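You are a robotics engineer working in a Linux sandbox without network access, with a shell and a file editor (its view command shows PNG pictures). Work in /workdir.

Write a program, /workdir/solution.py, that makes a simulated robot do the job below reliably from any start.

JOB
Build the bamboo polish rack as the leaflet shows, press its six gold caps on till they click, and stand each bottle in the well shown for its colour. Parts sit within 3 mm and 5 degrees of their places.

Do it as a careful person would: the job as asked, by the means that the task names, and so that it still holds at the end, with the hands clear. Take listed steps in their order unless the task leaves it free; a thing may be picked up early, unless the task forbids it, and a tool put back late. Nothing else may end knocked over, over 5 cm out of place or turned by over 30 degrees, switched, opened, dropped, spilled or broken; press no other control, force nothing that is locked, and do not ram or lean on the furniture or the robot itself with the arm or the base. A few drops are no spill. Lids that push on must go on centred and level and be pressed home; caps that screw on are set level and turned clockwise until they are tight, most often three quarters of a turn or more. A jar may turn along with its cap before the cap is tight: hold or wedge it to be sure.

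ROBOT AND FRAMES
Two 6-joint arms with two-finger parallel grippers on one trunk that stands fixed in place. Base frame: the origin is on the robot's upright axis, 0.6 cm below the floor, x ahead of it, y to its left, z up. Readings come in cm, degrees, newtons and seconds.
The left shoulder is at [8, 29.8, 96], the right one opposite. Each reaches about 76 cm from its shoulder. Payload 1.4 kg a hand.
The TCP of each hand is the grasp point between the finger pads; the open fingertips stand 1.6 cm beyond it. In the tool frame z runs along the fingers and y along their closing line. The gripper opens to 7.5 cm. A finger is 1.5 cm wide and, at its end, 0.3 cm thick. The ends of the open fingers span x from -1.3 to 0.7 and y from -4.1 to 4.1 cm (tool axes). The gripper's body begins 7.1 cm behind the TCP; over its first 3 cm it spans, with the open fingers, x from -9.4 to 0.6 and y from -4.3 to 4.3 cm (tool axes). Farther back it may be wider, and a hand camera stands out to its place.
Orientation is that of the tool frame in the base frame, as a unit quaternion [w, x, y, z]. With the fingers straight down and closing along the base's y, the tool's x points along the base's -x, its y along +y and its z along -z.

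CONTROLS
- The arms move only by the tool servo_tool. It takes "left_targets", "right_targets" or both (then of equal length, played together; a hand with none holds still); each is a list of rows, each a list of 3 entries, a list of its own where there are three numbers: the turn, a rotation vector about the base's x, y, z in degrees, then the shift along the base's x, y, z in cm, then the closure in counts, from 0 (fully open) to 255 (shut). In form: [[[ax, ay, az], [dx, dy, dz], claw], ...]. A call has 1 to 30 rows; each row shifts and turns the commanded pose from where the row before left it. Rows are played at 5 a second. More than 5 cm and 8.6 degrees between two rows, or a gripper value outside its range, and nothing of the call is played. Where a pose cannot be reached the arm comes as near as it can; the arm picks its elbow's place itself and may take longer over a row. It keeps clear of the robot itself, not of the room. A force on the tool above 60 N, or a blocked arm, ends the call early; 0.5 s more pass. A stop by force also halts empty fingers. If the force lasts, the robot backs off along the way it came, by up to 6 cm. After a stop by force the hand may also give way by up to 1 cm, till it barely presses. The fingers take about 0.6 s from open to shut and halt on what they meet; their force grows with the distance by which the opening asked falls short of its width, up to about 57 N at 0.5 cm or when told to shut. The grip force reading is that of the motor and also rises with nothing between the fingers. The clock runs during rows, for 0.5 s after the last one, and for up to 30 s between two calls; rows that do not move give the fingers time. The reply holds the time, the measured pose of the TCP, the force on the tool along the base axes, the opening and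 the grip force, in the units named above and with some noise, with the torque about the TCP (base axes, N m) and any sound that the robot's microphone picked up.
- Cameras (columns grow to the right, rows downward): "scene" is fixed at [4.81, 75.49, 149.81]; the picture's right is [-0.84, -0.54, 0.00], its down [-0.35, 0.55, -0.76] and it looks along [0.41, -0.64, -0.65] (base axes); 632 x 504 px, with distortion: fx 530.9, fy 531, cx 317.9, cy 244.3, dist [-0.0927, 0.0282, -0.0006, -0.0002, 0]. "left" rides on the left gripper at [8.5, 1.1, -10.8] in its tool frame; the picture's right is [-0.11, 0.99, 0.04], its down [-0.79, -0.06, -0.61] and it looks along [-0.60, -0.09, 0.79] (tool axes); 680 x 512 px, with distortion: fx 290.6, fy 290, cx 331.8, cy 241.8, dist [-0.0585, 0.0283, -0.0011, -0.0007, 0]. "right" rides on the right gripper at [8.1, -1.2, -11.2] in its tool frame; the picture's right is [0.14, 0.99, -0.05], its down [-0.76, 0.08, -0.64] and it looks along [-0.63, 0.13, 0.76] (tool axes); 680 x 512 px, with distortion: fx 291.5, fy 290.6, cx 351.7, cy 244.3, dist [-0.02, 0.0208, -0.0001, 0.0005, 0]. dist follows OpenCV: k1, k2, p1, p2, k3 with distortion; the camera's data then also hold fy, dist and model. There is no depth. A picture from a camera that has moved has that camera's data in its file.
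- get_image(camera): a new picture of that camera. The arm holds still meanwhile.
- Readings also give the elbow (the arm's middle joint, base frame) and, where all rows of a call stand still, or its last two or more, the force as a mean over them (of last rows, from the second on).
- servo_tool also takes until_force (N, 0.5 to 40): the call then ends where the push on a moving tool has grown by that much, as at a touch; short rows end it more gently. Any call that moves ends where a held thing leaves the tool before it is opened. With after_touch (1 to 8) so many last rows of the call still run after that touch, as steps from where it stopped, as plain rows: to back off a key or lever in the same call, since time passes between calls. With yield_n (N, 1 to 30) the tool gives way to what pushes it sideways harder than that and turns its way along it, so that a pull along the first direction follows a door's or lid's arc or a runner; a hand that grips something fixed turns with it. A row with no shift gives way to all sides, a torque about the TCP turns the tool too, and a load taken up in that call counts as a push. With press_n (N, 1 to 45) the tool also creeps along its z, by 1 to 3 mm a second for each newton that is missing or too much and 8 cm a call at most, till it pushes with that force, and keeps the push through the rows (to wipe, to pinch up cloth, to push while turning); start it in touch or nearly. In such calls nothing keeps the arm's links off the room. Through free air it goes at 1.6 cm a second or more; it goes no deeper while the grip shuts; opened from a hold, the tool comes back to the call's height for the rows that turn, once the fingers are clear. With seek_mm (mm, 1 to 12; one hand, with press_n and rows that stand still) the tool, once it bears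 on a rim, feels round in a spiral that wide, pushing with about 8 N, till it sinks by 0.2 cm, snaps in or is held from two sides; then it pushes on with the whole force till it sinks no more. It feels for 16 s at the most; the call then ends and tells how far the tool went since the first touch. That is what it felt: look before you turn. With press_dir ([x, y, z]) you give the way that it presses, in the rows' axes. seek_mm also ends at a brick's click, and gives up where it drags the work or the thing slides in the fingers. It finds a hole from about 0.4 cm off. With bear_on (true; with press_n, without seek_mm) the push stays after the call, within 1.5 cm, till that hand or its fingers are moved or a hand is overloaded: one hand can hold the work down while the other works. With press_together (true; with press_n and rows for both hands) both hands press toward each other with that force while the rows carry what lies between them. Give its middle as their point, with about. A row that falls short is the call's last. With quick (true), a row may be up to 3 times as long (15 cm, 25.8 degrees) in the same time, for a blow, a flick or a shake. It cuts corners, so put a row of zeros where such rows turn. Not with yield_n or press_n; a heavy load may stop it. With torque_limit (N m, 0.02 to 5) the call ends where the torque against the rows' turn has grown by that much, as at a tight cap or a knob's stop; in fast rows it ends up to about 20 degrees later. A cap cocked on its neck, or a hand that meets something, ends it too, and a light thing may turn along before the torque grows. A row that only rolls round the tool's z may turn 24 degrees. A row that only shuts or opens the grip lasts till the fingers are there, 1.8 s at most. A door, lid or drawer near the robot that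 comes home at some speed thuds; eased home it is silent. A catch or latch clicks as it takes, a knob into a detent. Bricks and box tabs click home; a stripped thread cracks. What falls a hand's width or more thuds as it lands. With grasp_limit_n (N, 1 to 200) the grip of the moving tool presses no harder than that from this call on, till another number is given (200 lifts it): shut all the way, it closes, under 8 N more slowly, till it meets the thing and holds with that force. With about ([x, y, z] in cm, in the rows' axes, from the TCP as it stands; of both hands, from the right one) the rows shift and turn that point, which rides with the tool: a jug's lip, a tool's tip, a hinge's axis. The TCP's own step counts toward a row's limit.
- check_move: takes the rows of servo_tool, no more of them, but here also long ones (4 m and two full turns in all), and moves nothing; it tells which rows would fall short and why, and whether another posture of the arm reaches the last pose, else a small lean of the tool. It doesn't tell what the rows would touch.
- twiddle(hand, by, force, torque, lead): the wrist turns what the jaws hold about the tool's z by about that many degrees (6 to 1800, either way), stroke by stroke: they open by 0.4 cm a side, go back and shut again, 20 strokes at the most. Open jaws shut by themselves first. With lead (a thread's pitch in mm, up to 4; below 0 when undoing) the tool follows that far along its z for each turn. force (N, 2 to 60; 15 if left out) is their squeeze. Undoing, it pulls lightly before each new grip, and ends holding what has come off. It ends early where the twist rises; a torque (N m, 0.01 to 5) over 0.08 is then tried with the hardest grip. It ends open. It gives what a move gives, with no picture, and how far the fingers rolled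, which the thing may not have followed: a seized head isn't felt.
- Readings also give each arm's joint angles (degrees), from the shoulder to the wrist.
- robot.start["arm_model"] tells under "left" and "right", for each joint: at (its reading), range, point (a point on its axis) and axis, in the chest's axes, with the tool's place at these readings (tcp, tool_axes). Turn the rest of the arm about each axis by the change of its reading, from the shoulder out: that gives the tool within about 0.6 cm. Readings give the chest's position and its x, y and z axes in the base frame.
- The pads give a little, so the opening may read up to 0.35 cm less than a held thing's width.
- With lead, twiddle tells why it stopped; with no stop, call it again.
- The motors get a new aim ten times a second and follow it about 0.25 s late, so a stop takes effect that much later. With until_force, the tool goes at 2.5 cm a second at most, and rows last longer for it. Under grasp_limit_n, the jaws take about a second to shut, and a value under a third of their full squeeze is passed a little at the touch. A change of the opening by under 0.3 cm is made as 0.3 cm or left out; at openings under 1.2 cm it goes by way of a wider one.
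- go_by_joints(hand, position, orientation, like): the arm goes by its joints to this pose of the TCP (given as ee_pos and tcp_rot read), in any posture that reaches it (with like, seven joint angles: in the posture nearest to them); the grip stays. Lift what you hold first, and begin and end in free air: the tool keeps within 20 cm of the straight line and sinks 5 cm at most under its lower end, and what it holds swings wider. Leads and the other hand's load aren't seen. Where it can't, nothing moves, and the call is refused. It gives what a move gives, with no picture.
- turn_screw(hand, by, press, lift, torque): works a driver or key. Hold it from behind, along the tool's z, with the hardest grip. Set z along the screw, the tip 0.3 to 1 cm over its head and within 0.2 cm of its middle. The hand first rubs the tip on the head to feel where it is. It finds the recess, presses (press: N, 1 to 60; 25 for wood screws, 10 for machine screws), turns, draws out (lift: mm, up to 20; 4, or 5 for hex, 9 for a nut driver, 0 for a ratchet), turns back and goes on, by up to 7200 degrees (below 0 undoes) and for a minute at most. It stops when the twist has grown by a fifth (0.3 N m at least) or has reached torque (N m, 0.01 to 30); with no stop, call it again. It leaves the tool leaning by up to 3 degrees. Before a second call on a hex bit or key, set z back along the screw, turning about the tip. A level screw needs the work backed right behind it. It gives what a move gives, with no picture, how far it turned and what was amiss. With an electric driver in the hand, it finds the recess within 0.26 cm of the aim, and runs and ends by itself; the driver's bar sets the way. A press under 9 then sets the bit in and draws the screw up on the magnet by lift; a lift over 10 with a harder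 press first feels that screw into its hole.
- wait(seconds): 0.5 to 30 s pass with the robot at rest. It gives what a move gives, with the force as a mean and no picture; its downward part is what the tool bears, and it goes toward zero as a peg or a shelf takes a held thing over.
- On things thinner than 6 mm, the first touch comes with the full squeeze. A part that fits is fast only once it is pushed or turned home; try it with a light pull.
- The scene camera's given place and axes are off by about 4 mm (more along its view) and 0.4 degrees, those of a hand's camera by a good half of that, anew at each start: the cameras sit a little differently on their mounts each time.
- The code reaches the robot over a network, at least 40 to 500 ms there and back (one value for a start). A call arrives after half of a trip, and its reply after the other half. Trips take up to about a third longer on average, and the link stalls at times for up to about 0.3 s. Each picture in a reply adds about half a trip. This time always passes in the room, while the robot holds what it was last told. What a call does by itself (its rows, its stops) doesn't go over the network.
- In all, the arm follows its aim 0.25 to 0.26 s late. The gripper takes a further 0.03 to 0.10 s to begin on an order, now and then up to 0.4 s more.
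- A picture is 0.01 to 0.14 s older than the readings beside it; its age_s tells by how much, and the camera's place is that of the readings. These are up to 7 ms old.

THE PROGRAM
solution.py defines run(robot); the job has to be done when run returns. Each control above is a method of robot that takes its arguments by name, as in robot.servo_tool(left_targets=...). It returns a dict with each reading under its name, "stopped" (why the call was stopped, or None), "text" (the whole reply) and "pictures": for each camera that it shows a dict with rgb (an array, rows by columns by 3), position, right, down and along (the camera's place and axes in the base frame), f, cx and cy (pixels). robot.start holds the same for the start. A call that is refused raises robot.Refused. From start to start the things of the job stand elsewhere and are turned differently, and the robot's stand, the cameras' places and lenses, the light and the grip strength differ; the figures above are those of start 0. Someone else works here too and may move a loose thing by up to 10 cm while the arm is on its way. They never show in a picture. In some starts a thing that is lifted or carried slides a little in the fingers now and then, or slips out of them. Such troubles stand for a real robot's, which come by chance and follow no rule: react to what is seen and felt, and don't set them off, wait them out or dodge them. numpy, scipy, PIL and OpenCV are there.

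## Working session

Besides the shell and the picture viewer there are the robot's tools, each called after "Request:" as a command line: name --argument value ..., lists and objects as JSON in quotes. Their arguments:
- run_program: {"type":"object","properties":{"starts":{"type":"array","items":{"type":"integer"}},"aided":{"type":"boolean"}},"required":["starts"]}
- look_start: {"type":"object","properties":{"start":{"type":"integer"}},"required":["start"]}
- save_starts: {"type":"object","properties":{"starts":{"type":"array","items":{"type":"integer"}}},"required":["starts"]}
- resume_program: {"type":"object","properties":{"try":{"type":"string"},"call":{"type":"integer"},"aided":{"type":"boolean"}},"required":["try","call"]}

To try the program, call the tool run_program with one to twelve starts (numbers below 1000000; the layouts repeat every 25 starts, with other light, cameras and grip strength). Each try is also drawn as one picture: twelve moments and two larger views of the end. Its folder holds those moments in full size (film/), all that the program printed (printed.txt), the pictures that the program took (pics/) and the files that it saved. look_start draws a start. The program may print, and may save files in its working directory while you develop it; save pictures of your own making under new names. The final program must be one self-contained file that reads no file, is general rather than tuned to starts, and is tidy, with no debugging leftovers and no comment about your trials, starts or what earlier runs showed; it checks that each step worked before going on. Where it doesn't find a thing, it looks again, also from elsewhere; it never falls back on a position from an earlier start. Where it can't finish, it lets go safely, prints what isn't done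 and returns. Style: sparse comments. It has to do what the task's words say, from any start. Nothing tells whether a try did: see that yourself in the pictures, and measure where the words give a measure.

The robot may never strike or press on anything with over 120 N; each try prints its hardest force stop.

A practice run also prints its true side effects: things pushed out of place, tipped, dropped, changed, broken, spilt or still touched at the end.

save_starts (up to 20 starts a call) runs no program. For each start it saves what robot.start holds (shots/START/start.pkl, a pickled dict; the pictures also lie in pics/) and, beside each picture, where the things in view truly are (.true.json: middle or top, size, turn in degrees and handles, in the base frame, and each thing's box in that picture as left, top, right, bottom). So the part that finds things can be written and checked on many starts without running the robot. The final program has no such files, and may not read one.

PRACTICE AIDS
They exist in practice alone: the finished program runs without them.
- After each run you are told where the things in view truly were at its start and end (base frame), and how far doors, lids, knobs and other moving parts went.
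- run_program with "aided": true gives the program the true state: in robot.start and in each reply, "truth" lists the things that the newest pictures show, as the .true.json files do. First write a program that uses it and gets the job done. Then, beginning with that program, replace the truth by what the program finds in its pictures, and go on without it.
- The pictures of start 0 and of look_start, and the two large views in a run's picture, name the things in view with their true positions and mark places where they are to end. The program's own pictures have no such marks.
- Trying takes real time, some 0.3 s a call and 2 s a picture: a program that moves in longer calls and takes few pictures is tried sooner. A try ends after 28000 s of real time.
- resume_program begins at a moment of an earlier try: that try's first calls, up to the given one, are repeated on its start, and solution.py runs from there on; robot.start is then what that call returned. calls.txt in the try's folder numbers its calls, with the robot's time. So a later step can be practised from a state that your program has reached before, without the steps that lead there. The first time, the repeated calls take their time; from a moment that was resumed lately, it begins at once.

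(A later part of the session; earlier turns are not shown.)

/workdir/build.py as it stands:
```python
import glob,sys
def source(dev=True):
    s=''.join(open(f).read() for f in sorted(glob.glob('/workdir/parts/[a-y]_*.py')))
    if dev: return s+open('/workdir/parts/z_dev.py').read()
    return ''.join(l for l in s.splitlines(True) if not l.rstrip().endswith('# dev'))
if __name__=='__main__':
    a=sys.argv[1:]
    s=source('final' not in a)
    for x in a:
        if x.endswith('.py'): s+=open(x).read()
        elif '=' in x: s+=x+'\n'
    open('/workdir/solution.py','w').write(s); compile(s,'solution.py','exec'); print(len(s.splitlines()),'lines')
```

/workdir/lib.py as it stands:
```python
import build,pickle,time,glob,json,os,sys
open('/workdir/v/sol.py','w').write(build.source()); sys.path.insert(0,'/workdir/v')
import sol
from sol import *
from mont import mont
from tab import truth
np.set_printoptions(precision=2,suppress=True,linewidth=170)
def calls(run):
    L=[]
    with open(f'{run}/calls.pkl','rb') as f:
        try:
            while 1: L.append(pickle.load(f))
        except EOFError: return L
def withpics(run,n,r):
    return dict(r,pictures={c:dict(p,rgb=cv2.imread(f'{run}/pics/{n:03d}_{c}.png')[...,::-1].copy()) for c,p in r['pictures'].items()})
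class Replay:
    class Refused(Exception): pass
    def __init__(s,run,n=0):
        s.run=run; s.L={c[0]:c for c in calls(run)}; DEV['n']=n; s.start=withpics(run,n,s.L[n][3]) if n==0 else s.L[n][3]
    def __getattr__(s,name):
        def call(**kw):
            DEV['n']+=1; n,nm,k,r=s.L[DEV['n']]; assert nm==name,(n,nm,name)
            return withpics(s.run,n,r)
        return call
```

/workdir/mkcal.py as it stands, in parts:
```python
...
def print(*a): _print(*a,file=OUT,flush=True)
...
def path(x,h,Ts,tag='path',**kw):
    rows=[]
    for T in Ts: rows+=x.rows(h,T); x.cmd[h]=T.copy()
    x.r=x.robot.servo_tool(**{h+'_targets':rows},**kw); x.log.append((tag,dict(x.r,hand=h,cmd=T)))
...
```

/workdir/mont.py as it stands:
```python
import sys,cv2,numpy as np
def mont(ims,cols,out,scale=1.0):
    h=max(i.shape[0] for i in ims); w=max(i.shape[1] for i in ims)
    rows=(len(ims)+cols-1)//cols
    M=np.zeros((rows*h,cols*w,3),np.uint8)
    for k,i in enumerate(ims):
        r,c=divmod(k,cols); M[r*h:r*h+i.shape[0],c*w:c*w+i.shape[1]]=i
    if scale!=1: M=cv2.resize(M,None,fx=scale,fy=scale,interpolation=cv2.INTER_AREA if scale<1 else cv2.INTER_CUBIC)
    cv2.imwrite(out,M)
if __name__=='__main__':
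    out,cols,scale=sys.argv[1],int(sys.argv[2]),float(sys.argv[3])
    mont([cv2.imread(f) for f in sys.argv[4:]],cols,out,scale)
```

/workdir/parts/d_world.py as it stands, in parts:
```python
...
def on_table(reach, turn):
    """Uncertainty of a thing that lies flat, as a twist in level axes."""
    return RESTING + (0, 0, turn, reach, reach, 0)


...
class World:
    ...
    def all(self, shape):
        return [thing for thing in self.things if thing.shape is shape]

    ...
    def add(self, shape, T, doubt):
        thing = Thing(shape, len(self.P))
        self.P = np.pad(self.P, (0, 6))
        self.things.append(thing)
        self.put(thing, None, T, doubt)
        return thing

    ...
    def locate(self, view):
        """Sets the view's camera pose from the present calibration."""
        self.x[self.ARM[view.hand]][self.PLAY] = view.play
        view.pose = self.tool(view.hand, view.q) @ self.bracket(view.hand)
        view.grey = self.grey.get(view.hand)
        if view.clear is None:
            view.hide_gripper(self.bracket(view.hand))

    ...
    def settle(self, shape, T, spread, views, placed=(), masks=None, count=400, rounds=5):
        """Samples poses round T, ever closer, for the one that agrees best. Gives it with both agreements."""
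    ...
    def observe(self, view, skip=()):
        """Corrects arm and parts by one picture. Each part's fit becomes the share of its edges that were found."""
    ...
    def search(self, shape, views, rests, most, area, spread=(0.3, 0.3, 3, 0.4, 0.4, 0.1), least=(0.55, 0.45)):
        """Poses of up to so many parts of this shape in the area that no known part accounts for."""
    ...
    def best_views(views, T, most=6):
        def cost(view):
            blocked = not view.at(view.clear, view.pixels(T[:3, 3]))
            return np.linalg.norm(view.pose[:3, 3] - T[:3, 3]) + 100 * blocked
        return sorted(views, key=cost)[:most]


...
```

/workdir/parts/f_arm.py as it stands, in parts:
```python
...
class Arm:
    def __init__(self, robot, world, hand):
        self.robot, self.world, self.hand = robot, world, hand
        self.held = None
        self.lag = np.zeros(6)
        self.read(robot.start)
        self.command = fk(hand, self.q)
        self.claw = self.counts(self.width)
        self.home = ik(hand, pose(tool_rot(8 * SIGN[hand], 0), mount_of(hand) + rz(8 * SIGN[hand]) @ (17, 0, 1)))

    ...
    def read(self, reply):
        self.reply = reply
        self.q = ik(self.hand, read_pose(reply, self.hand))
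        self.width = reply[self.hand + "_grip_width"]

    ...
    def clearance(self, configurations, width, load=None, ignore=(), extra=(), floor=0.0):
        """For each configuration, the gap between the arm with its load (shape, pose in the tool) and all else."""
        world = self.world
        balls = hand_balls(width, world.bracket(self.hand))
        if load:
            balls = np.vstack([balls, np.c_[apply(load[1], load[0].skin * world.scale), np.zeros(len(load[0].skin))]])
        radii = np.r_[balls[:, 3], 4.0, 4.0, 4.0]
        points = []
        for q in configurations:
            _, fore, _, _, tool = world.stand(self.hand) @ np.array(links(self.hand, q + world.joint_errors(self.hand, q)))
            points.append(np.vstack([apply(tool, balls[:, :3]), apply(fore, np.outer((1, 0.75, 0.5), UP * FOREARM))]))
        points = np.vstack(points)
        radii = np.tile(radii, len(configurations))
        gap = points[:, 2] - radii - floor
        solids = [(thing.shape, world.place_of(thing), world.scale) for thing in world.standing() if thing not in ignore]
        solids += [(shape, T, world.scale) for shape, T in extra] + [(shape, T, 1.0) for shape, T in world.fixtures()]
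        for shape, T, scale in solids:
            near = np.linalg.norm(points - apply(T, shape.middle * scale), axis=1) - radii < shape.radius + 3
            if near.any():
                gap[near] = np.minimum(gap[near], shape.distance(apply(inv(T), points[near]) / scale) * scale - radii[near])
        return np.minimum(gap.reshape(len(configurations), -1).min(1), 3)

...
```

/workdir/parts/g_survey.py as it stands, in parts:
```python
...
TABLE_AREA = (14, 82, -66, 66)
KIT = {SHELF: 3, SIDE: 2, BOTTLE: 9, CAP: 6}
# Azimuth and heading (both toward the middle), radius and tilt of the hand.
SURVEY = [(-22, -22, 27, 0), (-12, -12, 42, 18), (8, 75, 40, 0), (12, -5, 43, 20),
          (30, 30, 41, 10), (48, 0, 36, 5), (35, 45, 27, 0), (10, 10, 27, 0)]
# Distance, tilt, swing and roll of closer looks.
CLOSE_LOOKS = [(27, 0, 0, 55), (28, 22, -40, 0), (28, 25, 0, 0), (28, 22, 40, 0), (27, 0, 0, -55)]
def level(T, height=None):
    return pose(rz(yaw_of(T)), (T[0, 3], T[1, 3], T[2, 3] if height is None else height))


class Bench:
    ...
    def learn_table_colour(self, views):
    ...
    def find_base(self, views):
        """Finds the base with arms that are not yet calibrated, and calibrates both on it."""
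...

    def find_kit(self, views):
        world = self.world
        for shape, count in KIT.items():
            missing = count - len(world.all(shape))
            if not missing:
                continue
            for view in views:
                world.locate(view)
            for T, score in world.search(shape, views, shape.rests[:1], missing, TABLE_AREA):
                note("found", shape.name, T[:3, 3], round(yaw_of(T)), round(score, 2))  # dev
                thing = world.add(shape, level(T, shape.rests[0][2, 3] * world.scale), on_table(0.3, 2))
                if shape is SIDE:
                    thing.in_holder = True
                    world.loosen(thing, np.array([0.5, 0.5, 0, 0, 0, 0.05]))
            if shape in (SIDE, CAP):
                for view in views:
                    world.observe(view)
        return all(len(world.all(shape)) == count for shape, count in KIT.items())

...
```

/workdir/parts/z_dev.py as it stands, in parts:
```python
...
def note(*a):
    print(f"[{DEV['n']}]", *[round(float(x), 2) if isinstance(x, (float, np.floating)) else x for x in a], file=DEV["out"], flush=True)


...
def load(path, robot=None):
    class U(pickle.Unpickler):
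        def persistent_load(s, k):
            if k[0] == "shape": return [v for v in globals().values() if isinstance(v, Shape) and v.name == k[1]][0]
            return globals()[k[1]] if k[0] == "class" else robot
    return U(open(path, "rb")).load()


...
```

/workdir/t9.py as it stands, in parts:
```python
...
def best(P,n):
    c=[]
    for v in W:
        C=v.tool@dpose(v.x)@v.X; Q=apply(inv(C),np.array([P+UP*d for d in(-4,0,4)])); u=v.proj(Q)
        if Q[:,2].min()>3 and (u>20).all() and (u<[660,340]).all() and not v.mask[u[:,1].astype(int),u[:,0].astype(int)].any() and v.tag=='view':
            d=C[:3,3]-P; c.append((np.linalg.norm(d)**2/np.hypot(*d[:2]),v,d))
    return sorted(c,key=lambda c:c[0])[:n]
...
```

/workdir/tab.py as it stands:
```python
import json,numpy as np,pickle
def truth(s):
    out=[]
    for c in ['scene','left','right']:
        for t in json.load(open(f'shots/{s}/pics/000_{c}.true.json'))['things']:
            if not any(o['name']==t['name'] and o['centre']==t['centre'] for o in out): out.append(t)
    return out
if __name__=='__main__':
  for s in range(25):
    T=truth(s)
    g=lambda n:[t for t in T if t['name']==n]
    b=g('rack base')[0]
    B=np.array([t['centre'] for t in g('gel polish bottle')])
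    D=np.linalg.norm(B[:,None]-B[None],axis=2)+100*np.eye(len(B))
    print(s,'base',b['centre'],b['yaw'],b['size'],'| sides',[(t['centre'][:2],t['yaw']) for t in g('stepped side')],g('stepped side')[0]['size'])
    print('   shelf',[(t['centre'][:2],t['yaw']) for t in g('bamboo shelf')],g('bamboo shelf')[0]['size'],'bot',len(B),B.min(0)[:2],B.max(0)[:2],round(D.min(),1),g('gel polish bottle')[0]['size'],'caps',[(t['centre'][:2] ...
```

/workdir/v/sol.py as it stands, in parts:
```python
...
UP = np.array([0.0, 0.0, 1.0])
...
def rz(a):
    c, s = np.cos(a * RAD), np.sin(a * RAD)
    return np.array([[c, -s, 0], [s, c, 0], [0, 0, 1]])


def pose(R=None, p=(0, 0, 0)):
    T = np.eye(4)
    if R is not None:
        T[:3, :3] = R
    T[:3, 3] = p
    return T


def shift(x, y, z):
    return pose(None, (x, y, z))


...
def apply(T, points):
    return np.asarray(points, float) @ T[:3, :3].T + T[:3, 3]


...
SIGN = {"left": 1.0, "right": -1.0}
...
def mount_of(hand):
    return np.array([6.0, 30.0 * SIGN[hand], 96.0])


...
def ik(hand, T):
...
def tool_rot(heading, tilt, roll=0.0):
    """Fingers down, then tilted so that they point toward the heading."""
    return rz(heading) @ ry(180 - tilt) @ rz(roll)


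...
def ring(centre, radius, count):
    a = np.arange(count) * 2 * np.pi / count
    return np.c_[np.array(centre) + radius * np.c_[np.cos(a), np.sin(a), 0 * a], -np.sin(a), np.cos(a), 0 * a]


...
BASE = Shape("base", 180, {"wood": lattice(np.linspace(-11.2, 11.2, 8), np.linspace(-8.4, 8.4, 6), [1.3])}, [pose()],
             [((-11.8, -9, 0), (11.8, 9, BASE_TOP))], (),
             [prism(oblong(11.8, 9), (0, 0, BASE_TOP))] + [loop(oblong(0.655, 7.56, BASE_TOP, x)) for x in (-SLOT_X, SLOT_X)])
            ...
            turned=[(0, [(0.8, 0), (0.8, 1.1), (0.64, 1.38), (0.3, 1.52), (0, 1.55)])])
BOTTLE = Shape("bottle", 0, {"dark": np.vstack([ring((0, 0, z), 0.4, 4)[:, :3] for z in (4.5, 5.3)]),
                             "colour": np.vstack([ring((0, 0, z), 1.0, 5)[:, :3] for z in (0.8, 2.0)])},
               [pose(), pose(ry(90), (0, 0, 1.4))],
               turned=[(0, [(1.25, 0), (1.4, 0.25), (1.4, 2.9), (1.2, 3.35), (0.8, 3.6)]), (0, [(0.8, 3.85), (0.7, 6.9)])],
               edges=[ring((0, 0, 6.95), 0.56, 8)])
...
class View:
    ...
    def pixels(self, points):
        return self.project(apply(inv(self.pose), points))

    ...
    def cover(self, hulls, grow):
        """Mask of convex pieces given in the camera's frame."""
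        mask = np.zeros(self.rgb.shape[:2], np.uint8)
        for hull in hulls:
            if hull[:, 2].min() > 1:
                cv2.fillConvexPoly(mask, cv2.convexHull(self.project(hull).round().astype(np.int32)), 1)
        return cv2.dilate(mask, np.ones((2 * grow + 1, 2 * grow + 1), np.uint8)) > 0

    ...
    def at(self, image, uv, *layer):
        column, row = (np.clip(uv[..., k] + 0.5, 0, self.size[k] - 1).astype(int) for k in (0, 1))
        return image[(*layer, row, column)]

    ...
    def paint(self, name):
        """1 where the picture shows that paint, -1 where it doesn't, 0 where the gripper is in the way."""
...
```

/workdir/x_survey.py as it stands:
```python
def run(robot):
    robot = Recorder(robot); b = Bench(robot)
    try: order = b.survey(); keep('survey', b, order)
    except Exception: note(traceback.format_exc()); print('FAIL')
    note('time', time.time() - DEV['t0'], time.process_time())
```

```bash
cd /workdir && head -3 runs/010_start5/out.txt | cut -c1-200; sed -n '17,26p' runs/010_start0/calls.txt | cut -c1-200; python3 mont.py v/m.png 3 0.9 runs/010_start0/pics/{020,022,024}_right.png runs/010_start5/pics/{020,022,024}_right.png; python3 -c "
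from lib import *
for n,nm,k,r in calls('runs/010_start0')[17:26]:
    if 'clock' in r: print(n,r['right_ee_pos'],r['right_joint angles'],r['right_elbow'],r['right_force'])
"
```

```text
[34] base left [(np.float64(1.3), array([54.43,  9.42, -1.61])), (np.float64(1.33), array([54.65, 10.6 , -1.22])), (np.float64(1.36), array([54.48,  9.86, -1.36])), (np.float64(1.33), array([53.82,  9
[34] base right []
[68] Traceback (most recent call last):
17 19.6 s get_image
18 21.2 s servo_tool
19 22.8 s servo_tool
20 22.8 s get_image
21 24.6 s servo_tool
22 24.7 s get_image
23 28.0 s servo_tool
24 28.1 s get_image
25 31.1 s servo_tool
26 31.1 s get_image
18 [22.9, -32.4, 96.97] [-7.9, -12.7, 0.0, 118.2, 74.4, 90.2, 0.1] [2.17, -29.51, 121.79] [1.0, -0.5, -0.1]
19 [29.88, -38.35, 99.53] [-20.5, 7.9, 0.0, 93.2, 81.6, 88.2, 0.0] [11.29, -32.0, 122.19] [-1.3, 4.7, 1.3]
21 [46.7, -38.69, 98.17] [-12.6, 27.0, 0.0, 70.0, 66.6, 88.9, 0.7] [19.69, -33.01, 119.5] [-6.7, 5.2, -1.6]
23 [48.02, -25.96, 98.7] [10.3, 33.4, 0.0, 59.3, 80.8, 88.6, -63.4] [22.3, -26.99, 118.01] [-6.5, -1.4, -3.1]
25 [48.02, -21.02, 98.75] [12.4, 27.1, 0.0, 68.9, 64.7, 95.0, 16.2] [19.7, -26.98, 119.51] [0.3, 0.0, -0.6][ WARN:0@0.007] global loadsave.cpp:275 findDecoder imread_('runs/010_start0/pics/020_right.png'): can't open/read file: check file path/integrity
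[ WARN:0@0.007] global loadsave.cpp:275 findDecoder imread_('runs/010_start0/pics/022_right.png'): can't open/read file: check file path/integrity
[ WARN:0@0.017] global loadsave.cpp:275 findDecoder imread_('runs/010_start5/pics/020_right.png'): can't open/read file: check file path/integrity
[ WARN:0@0.017] global loadsave.cpp:275 findDecoder imread_('runs/010_start5/pics/022_right.png'): can't open/read file: check file path/integrity
Traceback (most recent call last):
  File "/workdir/mont.py", line 12, in <module>
    mont([cv2.imread(f) for f in sys.argv[4:]],cols,out,scale)
    ~~~~^^^^^^^^^^^^^^^^^^^^^^^^^^^^^^^^^^^^^^^^^^^^^^^^^^^^^^
  File "/workdir/mont.py", line 3, in mont
    h=max(i.shape[0] for i in ims); w=max(i.shape[1] for i in ims)
  File "/workdir/mont.py", line 3, in <genexpr>
    h=max(i.shape[0] for i in ims); w=max(i.shape[1] for i in ims)
          ^^^^^^^
AttributeError: 'NoneType' object has no attribute 'shape'
```

View /workdir/v/m.png

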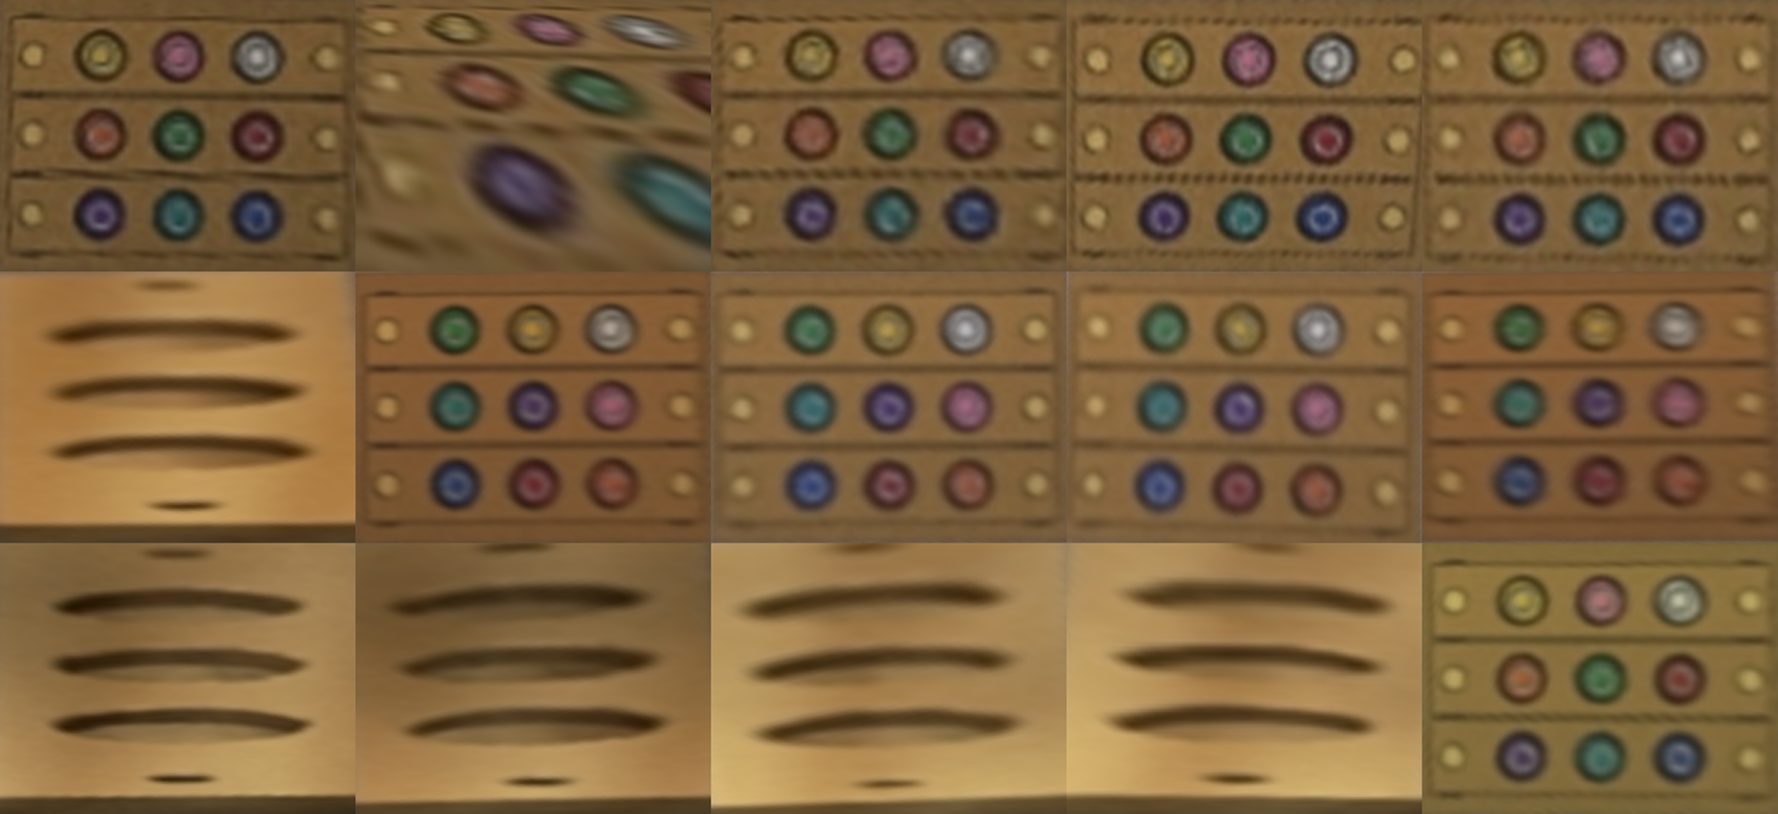

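View /workdir/runs/010_start0/film.png

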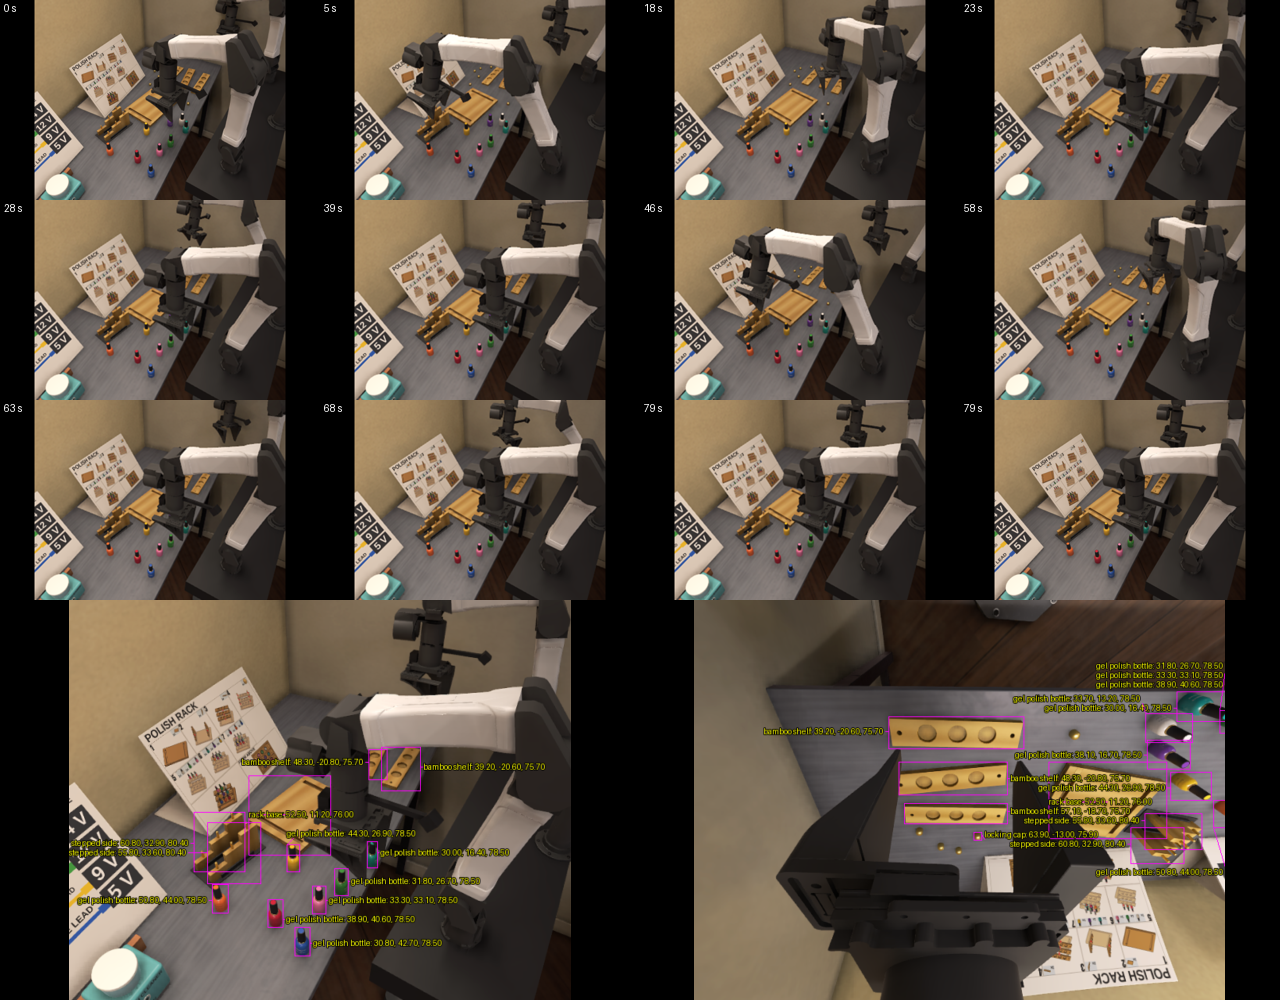

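```bash
cd /workdir && ls runs/010_start0/pics | grep png | tr '\n' ' ' | cut -c1-400; python3 - <<'EOF'
p='lib.py'; s=open(p).read()
s=s.replace('''def withpics(run,n,r):
    return dict(r,pictures={c:dict(p,rgb=cv2.imread(f'{run}/pics/{n:03d}_{c}.png')[...,::-1].copy()) for c,p in r['pictures'].items()})''','''_P={}
def picfile(run,n,c=None):
    if n==0: return f'{run}/pics/000_{c}.png'
    if run not in _P:
        N=[c[0] for c in calls(run) if c[1]=='get_image']
        _P[run]=dict(zip(N,sorted(glob.glob(f'{run}/pics/*.png'),key=lambda f:int(os.path.basename(f).split('_')[0]))[-len(N):]))
    return _P[run][n]
def withpics(run,n,r):
    return dict(r,pictures={c:dict(p,rgb=cv2.imread(picfile(run,n,c))[...,::-1].copy()) for c,p in r['pictures'].items()})''')
open(p,'w').write(s)
EOF
cat > t14.py <<'EOF'
from lib import *
b,V=load('runs/010_start5/state/034_sweep.pkl'); b.learn_table_colour(V); w=b.world
for v in V[8:]: print(w.search(BASE,[v],BASE.rests,1,(25,70,-35,35),(3,3,4,1,1,1),(0.3,0.1)))
mont([v.rgb[...,::-1] for v in V],4,'v/m.png',.62)
EOF
python3 t14.py | grep -o 'np.float.*\|^\[\]'
```

```text
000_left.png 000_right.png 000_scene.png 003_left.png 006_left.png 008_left.png 011_left.png 013_left.png 015_left.png 018_left.png 020_left.png 024_right.png 026_right.png 029_right.png 031_right.png 033_right.png 036_right.png 038_right.png 041_right.png 044_left.png 047_left.png 049_left.png 052_left.png 054_left.png 056_left.png 059_left.png 061_left.png 065_right.png 067_right.png 070_right.p
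np.float64(0.6321362905079292))]
np.float64(0.4845864303411473))]
np.float64(1.1181192501902193))]
np.float64(1.1747746735575362))]
np.float64(1.1546419098143237))]
np.float64(0.7976190476190477))]
np.float64(1.2441213673592006))]
np.float64(1.2652031534263188))]
```

View /workdir/v/m.png

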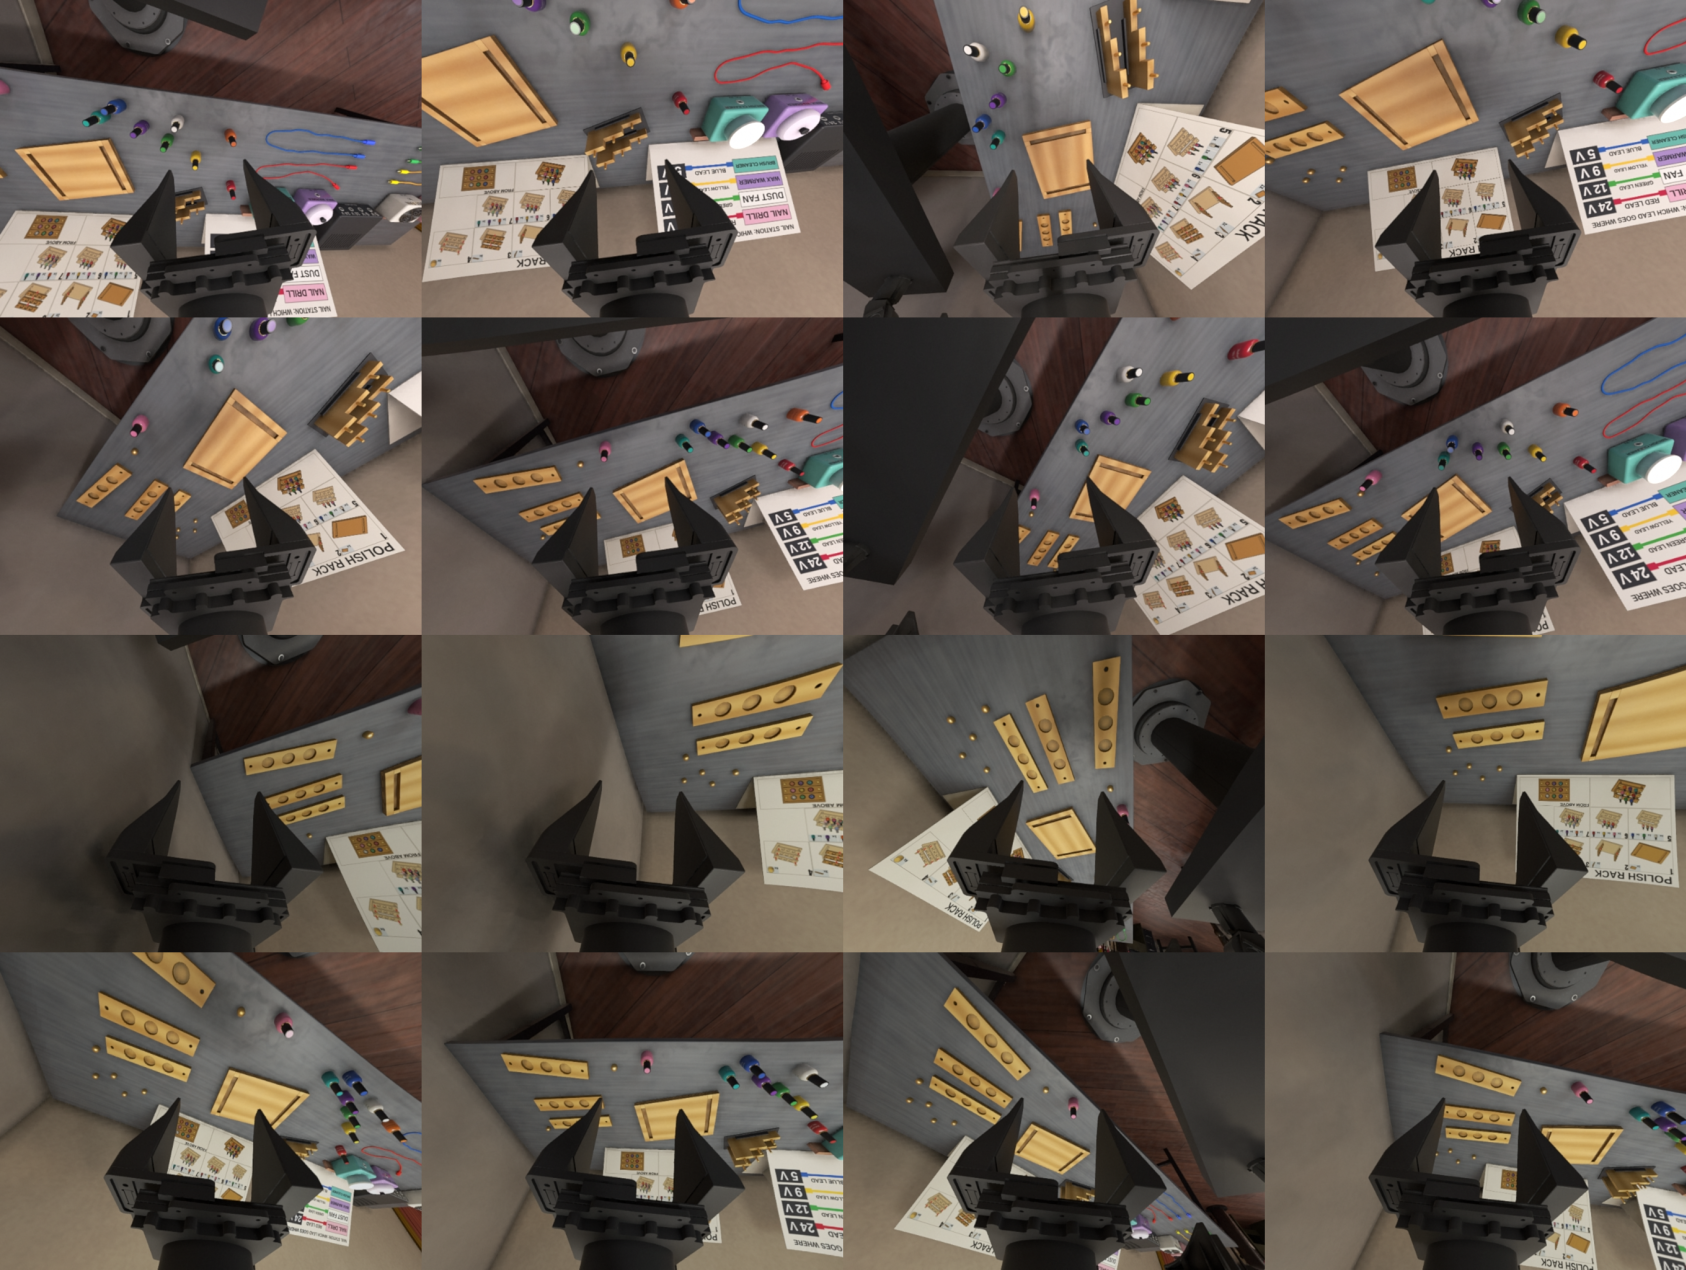

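```bash
cd /workdir && cat > ed.py <<'EOF'
import glob
def sub(a,b,n=1):
    F=[f for f in glob.glob('/workdir/parts/*.py') if a in open(f).read()]
    c=sum(open(f).read().count(a) for f in F)
    assert c==n or (n is None and c), (c,a[:80])
    for f in F:
        s=open(f).read(); open(f,'w').write(s.replace(a,b))
def between(a,b,new):
    F=[f for f in glob.glob('/workdir/parts/*.py') if a in open(f).read()]; assert len(F)==1,(F,a)
    s=open(F[0]).read(); assert s.count(a)==1,a; i=s.index(a); j=s.index(b,i+len(a)) if b else len(s)
    open(F[0],'w').write(s[:i]+new+s[j:])
EOF
python3 - <<'EOF'
from ed import *
between('SURVEY = [','# Distance','''SURVEY = [(3, -25, 28, 0), (5, -20, 42, 18), (8, 75, 40, 0), (14, 5, 43, 20),
          (30, 30, 41, 10), (48, 0, 36, 5), (35, 45, 29, 5), (10, 10, 27, 0)]
''')
sub('ik(hand, pose(tool_rot(8 * SIGN[hand], 0), mount_of(hand) + rz(8 * SIGN[hand]) @ (17, 0, 1)))','ik(hand, pose(tool_rot(0, 0), mount_of(hand) + (17, 0, 1)))')
between('''        world = self.world
        for hand in SIGN:
            own = ''','    def find_kit','''        world, best = self.world, {}
        for view in views:
            world.locate(view)
            for T, score in world.search(BASE, [view], BASE.rests, 1, (25, 70, -35, 35), (3, 3, 4, 1, 1, 1), (0.7, 0.45)):
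                score += 0.5 * view.at(view.clear, view.pixels(apply(T, BASE.skin))).mean()
                if score > best.get(view.hand, [1.3])[0]:
                    best[view.hand] = score, level(T, 0), view
        note("base", [(round(s, 2), T[:3, 3]) for s, T, _ in best.values()])  # dev
        if len(best) < 2:
            return False
        for _, T, first in sorted(best.values(), key=lambda sighting: -sighting[0]):
            self.base = self.base or world.add(BASE, T if T[0, 1] > 0 else T @ pose(rz(180)), on_table(2, 4))
            for view in sorted(views, key=lambda view: np.abs(view.q - first.q).sum()):
                if view.hand == first.hand:
                    world.observe(view)
        return True

''')
EOF
python3 build.py x_survey.py
```

```text
1320 lines
```

Request:
run_program --starts '[0,5]' --aided true

```text
start 0: the program ran to its end; ended at 123 s after 102 calls; force stops 0; side effects: none; picture: runs/011_start0/film.png
truly, at the start (base frame, cm): rack base middle [52.5, 11.2, 76.0], turned -95.0 degrees; stepped side middle [55.8, 33.6, 80.4], turned 172.0 degrees; stepped side middle [60.8, 32.9, 80.4], turned 172.0 degrees; bamboo shelf middle [39.2, -20.6, 75.7], turned -85.0 degrees; gel polish bottle middle [30.8, 42.7, 78.5], turned -165.0 degrees; gel polish bottle middle [50.8, 44.0, 78.5], turned -157.0 degrees; gel polish bottle middle [38.9, 40.6, 78.5], turned 64.0 degrees; bamboo shelf middle [48.3, -20.8, 75.7], turned -79.0 degrees; gel polish bottle middle [44.3, 26.9, 78.5], turned 14.0 degrees; gel polish bottle middle [38.1, 16.7, 78.5], turned -96.0 degrees; gel polish bottle middle [30.0, 16.4, 78.5], turned -70.0 degrees; bamboo shelf middle [57.1, -18.7, 75.7], turned -88.0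 degrees; gel polish bottle middle [33.3, 33.1, 78.5], turned 95.0 degrees; gel polish bottle middle [31.8, 26.7, 78.5], turned -74.0 degrees; gel polish bottle middle [33.7, 13.2, 78.5], turned -72.0 degrees; locking cap middle [62.9, -26.2, 75.9], turned 175.0 degrees
truly, at the end (base frame, cm): rack base middle [52.5, 11.2, 76.0], turned -95.0 degrees; stepped side middle [55.8, 33.6, 80.4], turned 172.0 degrees; stepped side middle [60.8, 32.9, 80.4], turned 172.0 degrees; bamboo shelf middle [39.2, -20.6, 75.7], turned -85.0 degrees; gel polish bottle middle [30.8, 42.7, 78.5], turned -165.0 degrees; gel polish bottle middle [50.8, 44.0, 78.5], turned -157.0 degrees; gel polish bottle middle [38.9, 40.6, 78.5], turned 64.0 degrees; bamboo shelf middle [48.3, -20.8, 75.7], turned -79.0 degrees; gel polish bottle middle [44.3, 26.9, 78.5], turned 14.0 degrees; gel polish bottle middle [38.1, 16.7, 78.5], turned -96.0 degrees; gel polish bottle middle [30.0, 16.4, 78.5], turned -70.0 degrees; bamboo shelf middle [57.1, -18.7, 75.7], turned -88.0 degrees; gel polish bottle middle [33.3, 33.1, 78.5], turned 95.0 degrees; gel polish bottle middle [31.8, 26.7, 78.5], turned -74.0 degrees; gel polish bottle middle [33.7, 13.2, 78.5], turned -72.0 degrees; locking cap middle [63.9, -13.0, 75.9], turned -94.0 degrees
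FAIL

start 5: the program ran to its end; ended at 128 s after 102 calls; force stops 0; side effects: none; picture: runs/011_start5/film.png
truly, at the start (base frame, cm): rack base middle [53.5, 11.1, 74.9], turned -70.0 degrees; stepped side middle [57.6, 37.4, 79.3], turned -152.0 degrees; stepped side middle [62.0, 39.6, 79.3], turned -153.0 degrees; bamboo shelf middle [40.4, -24.6, 74.7], turned -90.0 degrees; gel polish bottle middle [36.5, 17.7, 77.4], turned -104.0 degrees; gel polish bottle middle [36.9, 26.2, 77.4], turned -176.0 degrees; gel polish bottle middle [34.2, 46.8, 77.4], turned 2.0 degrees; bamboo shelf middle [51.9, -21.0, 74.7], turned -79.0 degrees; gel polish bottle middle [49.7, 52.0, 77.4], turned -6.0 degrees; gel polish bottle middle [42.0, 39.8, 77.4], turned -124.0 degrees; gel polish bottle middle [35.4, -0.9, 77.4], turned 62.0 degrees; bamboo shelf middle [59.7, -18.7, 74.7], turned -77.0 degrees; gel polish bottle middle [33.4, 21.2, 77.4], turned 41.0 degrees; gel polish bottle middle [38.9, 32.3, 77.4], turned 87.0 degrees; gel polish bottle middle [33.8, 34.0, 77.4], turned 75.0 degrees; locking cap middle [65.2, -30.7, 74.9], turned 131.0 degrees
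truly, at the end (base frame, cm): rack base middle [53.5, 11.1, 74.9], turned -70.0 degrees; stepped side middle [57.6, 37.4, 79.3], turned -152.0 degrees; stepped side middle [62.0, 39.6, 79.3], turned -153.0 degrees; bamboo shelf middle [40.4, -24.6, 74.7], turned -90.0 degrees; gel polish bottle middle [36.5, 17.7, 77.4], turned -104.0 degrees; gel polish bottle middle [36.9, 26.2, 77.4], turned -176.0 degrees; gel polish bottle middle [34.2, 46.8, 77.4], turned 2.0 degrees; bamboo shelf middle [51.9, -21.0, 74.7], turned -79.0 degrees; gel polish bottle middle [49.7, 52.0, 77.4], turned -6.0 degrees; gel polish bottle middle [42.0, 39.8, 77.4], turned -124.0 degrees; gel polish bottle middle [35.4, -0.9, 77.4], turned 62.0 degrees; bamboo shelf middle [59.7, -18.7, 74.7], turned -77.0 degrees; gel polish bottle middle [33.4, 21.2, 77.4], turned 41.0 degrees; gel polish bottle middle [38.9, 32.3, 77.4], turned 87.0 degrees; gel polish bottle middle [33.8, 34.0, 77.4], turned 75.0 degrees; locking cap middle [65.2, -30.7, 74.9], turned 131.0 degrees
FAIL
```

```bash
cd /workdir && for s in 0 5; do cut -c1-200 runs/011_start$s/out.txt | sed 's/\[34\] found//' | tr '\n' ';'; echo; done
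```

```text
[34] base [(np.float64(1.89), array([52.06,  9.09,  0.  ])), (np.float64(1.82), array([54.41, 10.47,  0.  ]))]; shelf [ 48.33 -20.86  -0.05] 102 1.4; shelf [ 57.17 -18.71   0.03] 93 1.4; shelf [ 39.11 -20.75   0.05] 95 1.38; side [55.56 33.9   0.51] 172 1.31; side [60.57 33.26  0.46] 173 1.24; bottle [50.35 44.38 -0.07] -1 1.35; bottle [38.44 40.84 -0.1 ] 3 1.34; bottle [30.23 42.84 -0.06] 3 1.22; bottle [32.82 33.12 -0.01] 1 1.06; cap [ 63.96 -12.95  -0.11] 0 1.24; cap [37.09 -0.55  0.05] 3 1.23; cap [63.76 -3.5  -0.05] 2 1.22; cap [ 69.49 -16.68   0.02] -1 1.2; cap [ 68.07 -21.11  -0.01] -1 1.2; cap [ 63.02 -26.24  -0.06] 2 1.19;[102] Traceback (most recent call last):;  File "solution.py", line 1318, in run;    try: order = b.survey(); keep('survey', b, order);                 ~~~~~~~~^^;  File "solution.py", line 1232, in survey;    raise Trouble("the whole kit wasn't found");<run_path>.Trouble: the whole kit wasn't found;;[102] time 115.96 9.85;
[34] base [(np.float64(1.84), array([54.76, 10.35,  0.  ])), (np.float64(1.76), array([51.37, 10.93,  0.  ]))]; shelf [ 59.72 -18.73  -0.08] 103 1.41; shelf [ 40.35 -24.66   0.02] 90 1.41; shelf [ 51.85 -21.09  -0.05] 101 1.4; side [57.71 37.47  0.48] -152 1.32; side [62.05 39.65  0.45] -153 1.24; bottle [49.72 52.11 -0.04] -6 1.36; bottle [34.1  46.77  0.02] -3 1.33; bottle [35.34 -0.99 -0.06] 3 1.23; bottle [38.86 32.31 -0.04] 3 1.22; bottle [36.93 26.25 -0.01] 2 1.18; bottle [42.01 39.82 -0.07] 0 1.17; cap [ 71.1  -16.73   0.02] -3 1.24; cap [38.73 -8.29 -0.09] 2 1.21; cap [ 76.32 -21.48  -0.03] 1 1.2; cap [ 70.96 -25.62  -0.1 ] 0 1.18; cap [ 65.19 -30.93  -0.28] 0 1.15; cap [ 74.69 -30.1   -0.05] -2 1.15;[102] Traceback (most recent call last):;  File "solution.py", line 1318, in run;    try: order = b.survey();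 keep('survey', b, order);                 ~~~~~~~~^^;  File "solution.py", line 1232, in survey;    raise Trouble("the whole kit wasn't found");<run_path>.Trouble: the whole kit wasn't found;;[102] time 116.63 9.21;
```

```bash
cd /workdir && python3 - <<'EOF'
from ed import *
between('''        name, core = next(iter(shape.core.items()))
        heart''','''            spots = spots[::1''','''        heart = next(iter(shape.core.values())).mean(0) * self.scale
        guesses = []
        for rest in rests:
            rest = pose(rest[:3, :3], rest[:3, 3] * self.scale)
            spots = cells
            for name, core in list(shape.core.items())[:None if rest[2, 2] > 0.9 else 1]:
                height = UP * apply(rest, core.mean(0) * self.scale)[2]
                votes = np.array([view.at(view.paint(name) * mask, view.pixels(spots + height)) for view, mask in zip(views, masks)])
                spots = spots[votes.sum(0) > 0.2 * np.abs(votes).sum(0) + min(1.0, 0.3 * len(views))]
            spots = spots + UP * apply(rest, heart)[2]
''')
between('''            if name == "wood":''','''            return (2 *''','''            dark = (light < -0.6) & (tint < 0.25 - 0.15 * np.minimum(light + 1, 0))
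            if name == "wood":
                match = (red > 0.03) & (red < 0.55) & (yellow > 0.2) & (red + yellow > 0.36) & (yellow > 0.9 * red)
            elif name == "dark":
                match = dark
            elif name == "table":
                match = (tint < 0.13) & (light > -0.55) & (light < 0.35)
            else:
                match = ~dark & ((tint > 0.16) | (light > 0.12))
''')
EOF
cat > t14.py <<'EOF'
from lib import *
for s in sys.argv[1:]:
    b,V=load(glob.glob(f'runs/{s}/state/*_sweep.pkl').__class__(sorted(glob.glob(f'runs/{s}/state/*_sweep.pkl')))[0]); b.learn_table_colour(V); w=b.world
    sol.note=lambda *a:0
    b.find_base(V); print(b.find_kit(V),len(w.all(BOTTLE)))
    for v in V: w.locate(v)
    for t in truth(int(s.split('start')[1])%25):
        if 'bottle' in t['name']:
            T=shift(*t['centre'][:2],0); A=np.diag((0.3, 0.3, 3, 0.4, 0.4, 0.1))
            T,p,e=w.settle(BOTTLE,T,A@A,w.best_views(V,T))
            print(T[:3,3],round(p,2),round(e,2),[ (n,np.array([v.at(v.paint(n),v.pixels(apply(T,c*w.scale))).mean() for v in w.best_views(V,T,8)])) for n,c in BOTTLE.core.items()])
EOF
python3 t14.py 011_start0 011_start5
```

```text
False 4
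[30.24 42.79 -0.03] 0.77 0.84 [('dark', array([0.75, 0.75, 1.  , 0.  , 0.  , 0.  , 0.  , 0.  ])), ('colour', array([0.6, 0.8, 1. , 0. , 0. , 0. , 0. , 0. ]))]
[50.31 44.35 -0.05] 0.98 0.87 [('dark', array([1., 1., 1., 1., 1., 1., 1., 1.])), ('colour', array([1. , 0.9, 1. , 1. , 1. , 1. , 1. , 1. ]))]
[38.38 40.72 -0.05] 0.98 0.87 [('dark', array([1.  , 1.  , 1.  , 1.  , 1.  , 0.75, 0.  , 0.  ])), ('colour', array([1., 1., 1., 1., 1., 1., 0., 0.]))]
[44.03 27.07 -0.18] 0.57 0.86 [('dark', array([ 0.25, -0.25,  0.75,  1.  ,  0.75,  1.  ,  0.  ,  0.5 ])), ('colour', array([0.7, 1. , 0.8, 0.8, 0.8, 1. , 1. , 1. ]))]
[37.75 16.78 -0.08] 0.66 0.85 [('dark', array([-0.75,  0.75,  1.  ,  1.  ,  1.  ,  1.  ,  1.  ,  0.75])), ('colour', array([0.8, 0.6, 0.6, 0.8, 0.8, 0.8, 1. , 0.8]))]
[29.65 16.38 -0.1 ] 0.61 0.84 [('dark', array([0.  , 0.75, 0.25, 0.75, 1.  , 1.  , 1.  , 1.  ])), ('colour', array([0.8, 0.8, 0.6, 0.6, 1. , 0.8, 1. , 1. ]))]
[32.85 33.18 -0.02] 0.61 0.77 [('dark', array([0.  , 0.  , 0.75, 1.  , 1.  , 1.  , 0.12, 0.  ])), ('colour', array([0.4, 0.4, 0.6, 1. , 0.8, 1. , 0.2, 0. ]))]
[31.31 26.71 -0.09] 0.33 0.82 [('dark', array([-0.5 ,  0.  , -0.25,  0.75,  1.  ,  1.  ,  1.  ,  1.  ])), ('colour', array([1. , 0.2, 1. , 0.8, 1. , 1. , 1. , 1. ]))]
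[33.4  13.18  0.08] 0.33 0.71 [('dark', array([0.5 , 0.75, 0.5 , 0.75, 1.  , 1.  , 1.  , 1.  ])), ('colour', array([ 0.2,  0. ,  0.4,  0.4,  0. ,  1. , -0.2, -0.2]))]
False 6
[36.33 17.8  -0.13] 0.57 0.81 [('dark', array([-0.75,  0.75,  0.75,  1.  ,  0.75,  1.  ,  1.  ,  1.  ])), ('colour', array([1. , 0.8, 0.6, 0.8, 0.8, 1. , 1. , 1. ]))]
[36.89 26.25 -0.1 ] 0.09 0.85 [('dark', array([-0.75,  0.25,  0.  ,  0.  ,  0.75,  0.25,  1.  ,  1.  ])), ('colour', array([0.6, 0.6, 0.8, 0.8, 0.6, 0.6, 1. , 1. ]))]
[34.1  46.8  -0.02] 0.98 0.83 [('dark', array([1., 1., 1., 1., 1., 0., 0., 0.])), ('colour', array([1., 1., 1., 1., 1., 0., 0., 0.]))]
[49.61 51.95  0.02] 0.98 0.87 [('dark', array([1., 1., 1., 0., 1., 1., 1., 0.])), ('colour', array([1. , 1. , 1. , 0.4, 1. , 1. , 1. , 0. ]))]
[41.98 39.81 -0.05] 0.57 0.84 [('dark', array([-0.25,  0.75,  1.  ,  0.5 ,  0.12,  1.  ,  1.  ,  1.  ])), ('colour', array([1. , 0.8, 0.8, 1. , 0.8, 1. , 1. , 1. ]))]
[35.3  -0.97 -0.04] 0.74 0.82 [('dark', array([0.75, 0.75, 0.25, 0.75, 1.  , 1.  , 0.75, 1.  ])), ('colour', array([0.8, 0.8, 0.8, 0.8, 1. , 1. , 1. , 1. ]))]
[33.3  21.23 -0.24] 0.29 0.82 [('dark', array([-0.75,  0.5 ,  0.  ,  0.5 ,  0.5 ,  1.  ,  1.  ,  1.  ])), ('colour', array([1. , 0.6, 0.2, 0.2, 0.6, 0.8, 1. , 1. ]))]
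[38.78 32.28 -0.09] 0.45 0.85 [('dark', array([ 0.25, -0.75,  0.5 ,  0.75,  1.  ,  1.  ,  1.  ,  1.  ])), ('colour', array([0.8, 1. , 1. , 0.8, 1. , 1. , 0.8, 0.4]))]
[33.86 34.11 -0.05] 0.26 0.66 [('dark', array([0.5, 0. , 0. , 0.5, 1. , 1. , 1. , 0. ])), ('colour', array([ 0.6,  0.4,  0.2,  0.4,  0.2, -0.2, -0.4,  0. ]))]
```

```bash
cd /workdir && python3 - <<'EOF'
from ed import *
sub('''            elif name == "dark":
                match = dark
''','''            elif name == "dark":
                # From overhead, a bottle's coloured top hides its black cap.
                below = ring((0, 0, -100), 48, 24)[:, :3] @ self.pose[:3, :3]
                return (2 * dark.astype(np.int8) - 1) * (self.clear & ~self.cover([np.maximum(below, (-999, -999, 5))], 0))
''')
sub('match = ~dark & ((tint > 0.16) | (light > 0.12))','match = ~dark')
sub('ring((0, 0, z), 0.4, 4)[:, :3] for z in (4.5, 5.3)','ring((0, 0, z), 0.35, 4)[:, :3] for z in (4.3, 5.1)')
EOF
cat > t14.py <<'EOF'
from lib import *
for s in sys.argv[1:]:
    b,V=load(sorted(glob.glob(f'runs/{s}/state/*_sweep.pkl'))[0]); b.learn_table_colour(V); w=b.world
    L=[]; sol.note=lambda *a:L.append(a)
    b.find_base(V); print(s,b.find_kit(V),[(n,np.array([a[-1] for a in L if a[0]=='found' and a[1]==n])) for n in('side','bottle','cap')])
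    B=np.array([t['centre'][:2] for t in truth(int(s.split('start')[1])%25) if 'bottle' in t['name']])
    print(np.array([np.linalg.norm(B-t.local[:2,3],axis=1).min() for t in w.all(BOTTLE)]))
    for v in V: w.locate(v)
    print([(sh.name,T[:3,3],round(float(sc),2)) for sh in KIT for T,sc in w.search(sh,V,sh.rests[:1],1,TABLE_AREA,least=(.4,.3))])
EOF
python3 t14.py 011_start0 011_start5
```

```text
011_start0 False [('side', array([1.31, 1.24])), ('bottle', array([1.35, 1.32, 1.29, 1.27, 1.26, 1.24, 1.22, 1.13, 1.1 ])), ('cap', array([0.96, 0.93]))]
[0.6  0.51 0.47 0.34 0.32 0.35 0.56 0.5  0.28]
[('shelf', array([ 57.22, -18.72,  -0.02]), 1.43), ('cap', array([58.34, -8.9 , -0.12]), 0.88)]
011_start5 True [('side', array([1.32, 1.24])), ('bottle', array([1.34, 1.33, 1.3 , 1.29, 1.29, 1.24, 1.22, 1.22, 1.03])), ('cap', array([1.24, 1.21, 1.2 , 1.18, 1.15, 1.15]))]
[0.1  0.07 0.1  0.06 0.04 0.1  0.05 0.04 0.06]
[('side', array([75.91, -0.26,  0.47]), 0.64), ('cap', array([73.22, 17.25,  0.14]), 0.99)]
```

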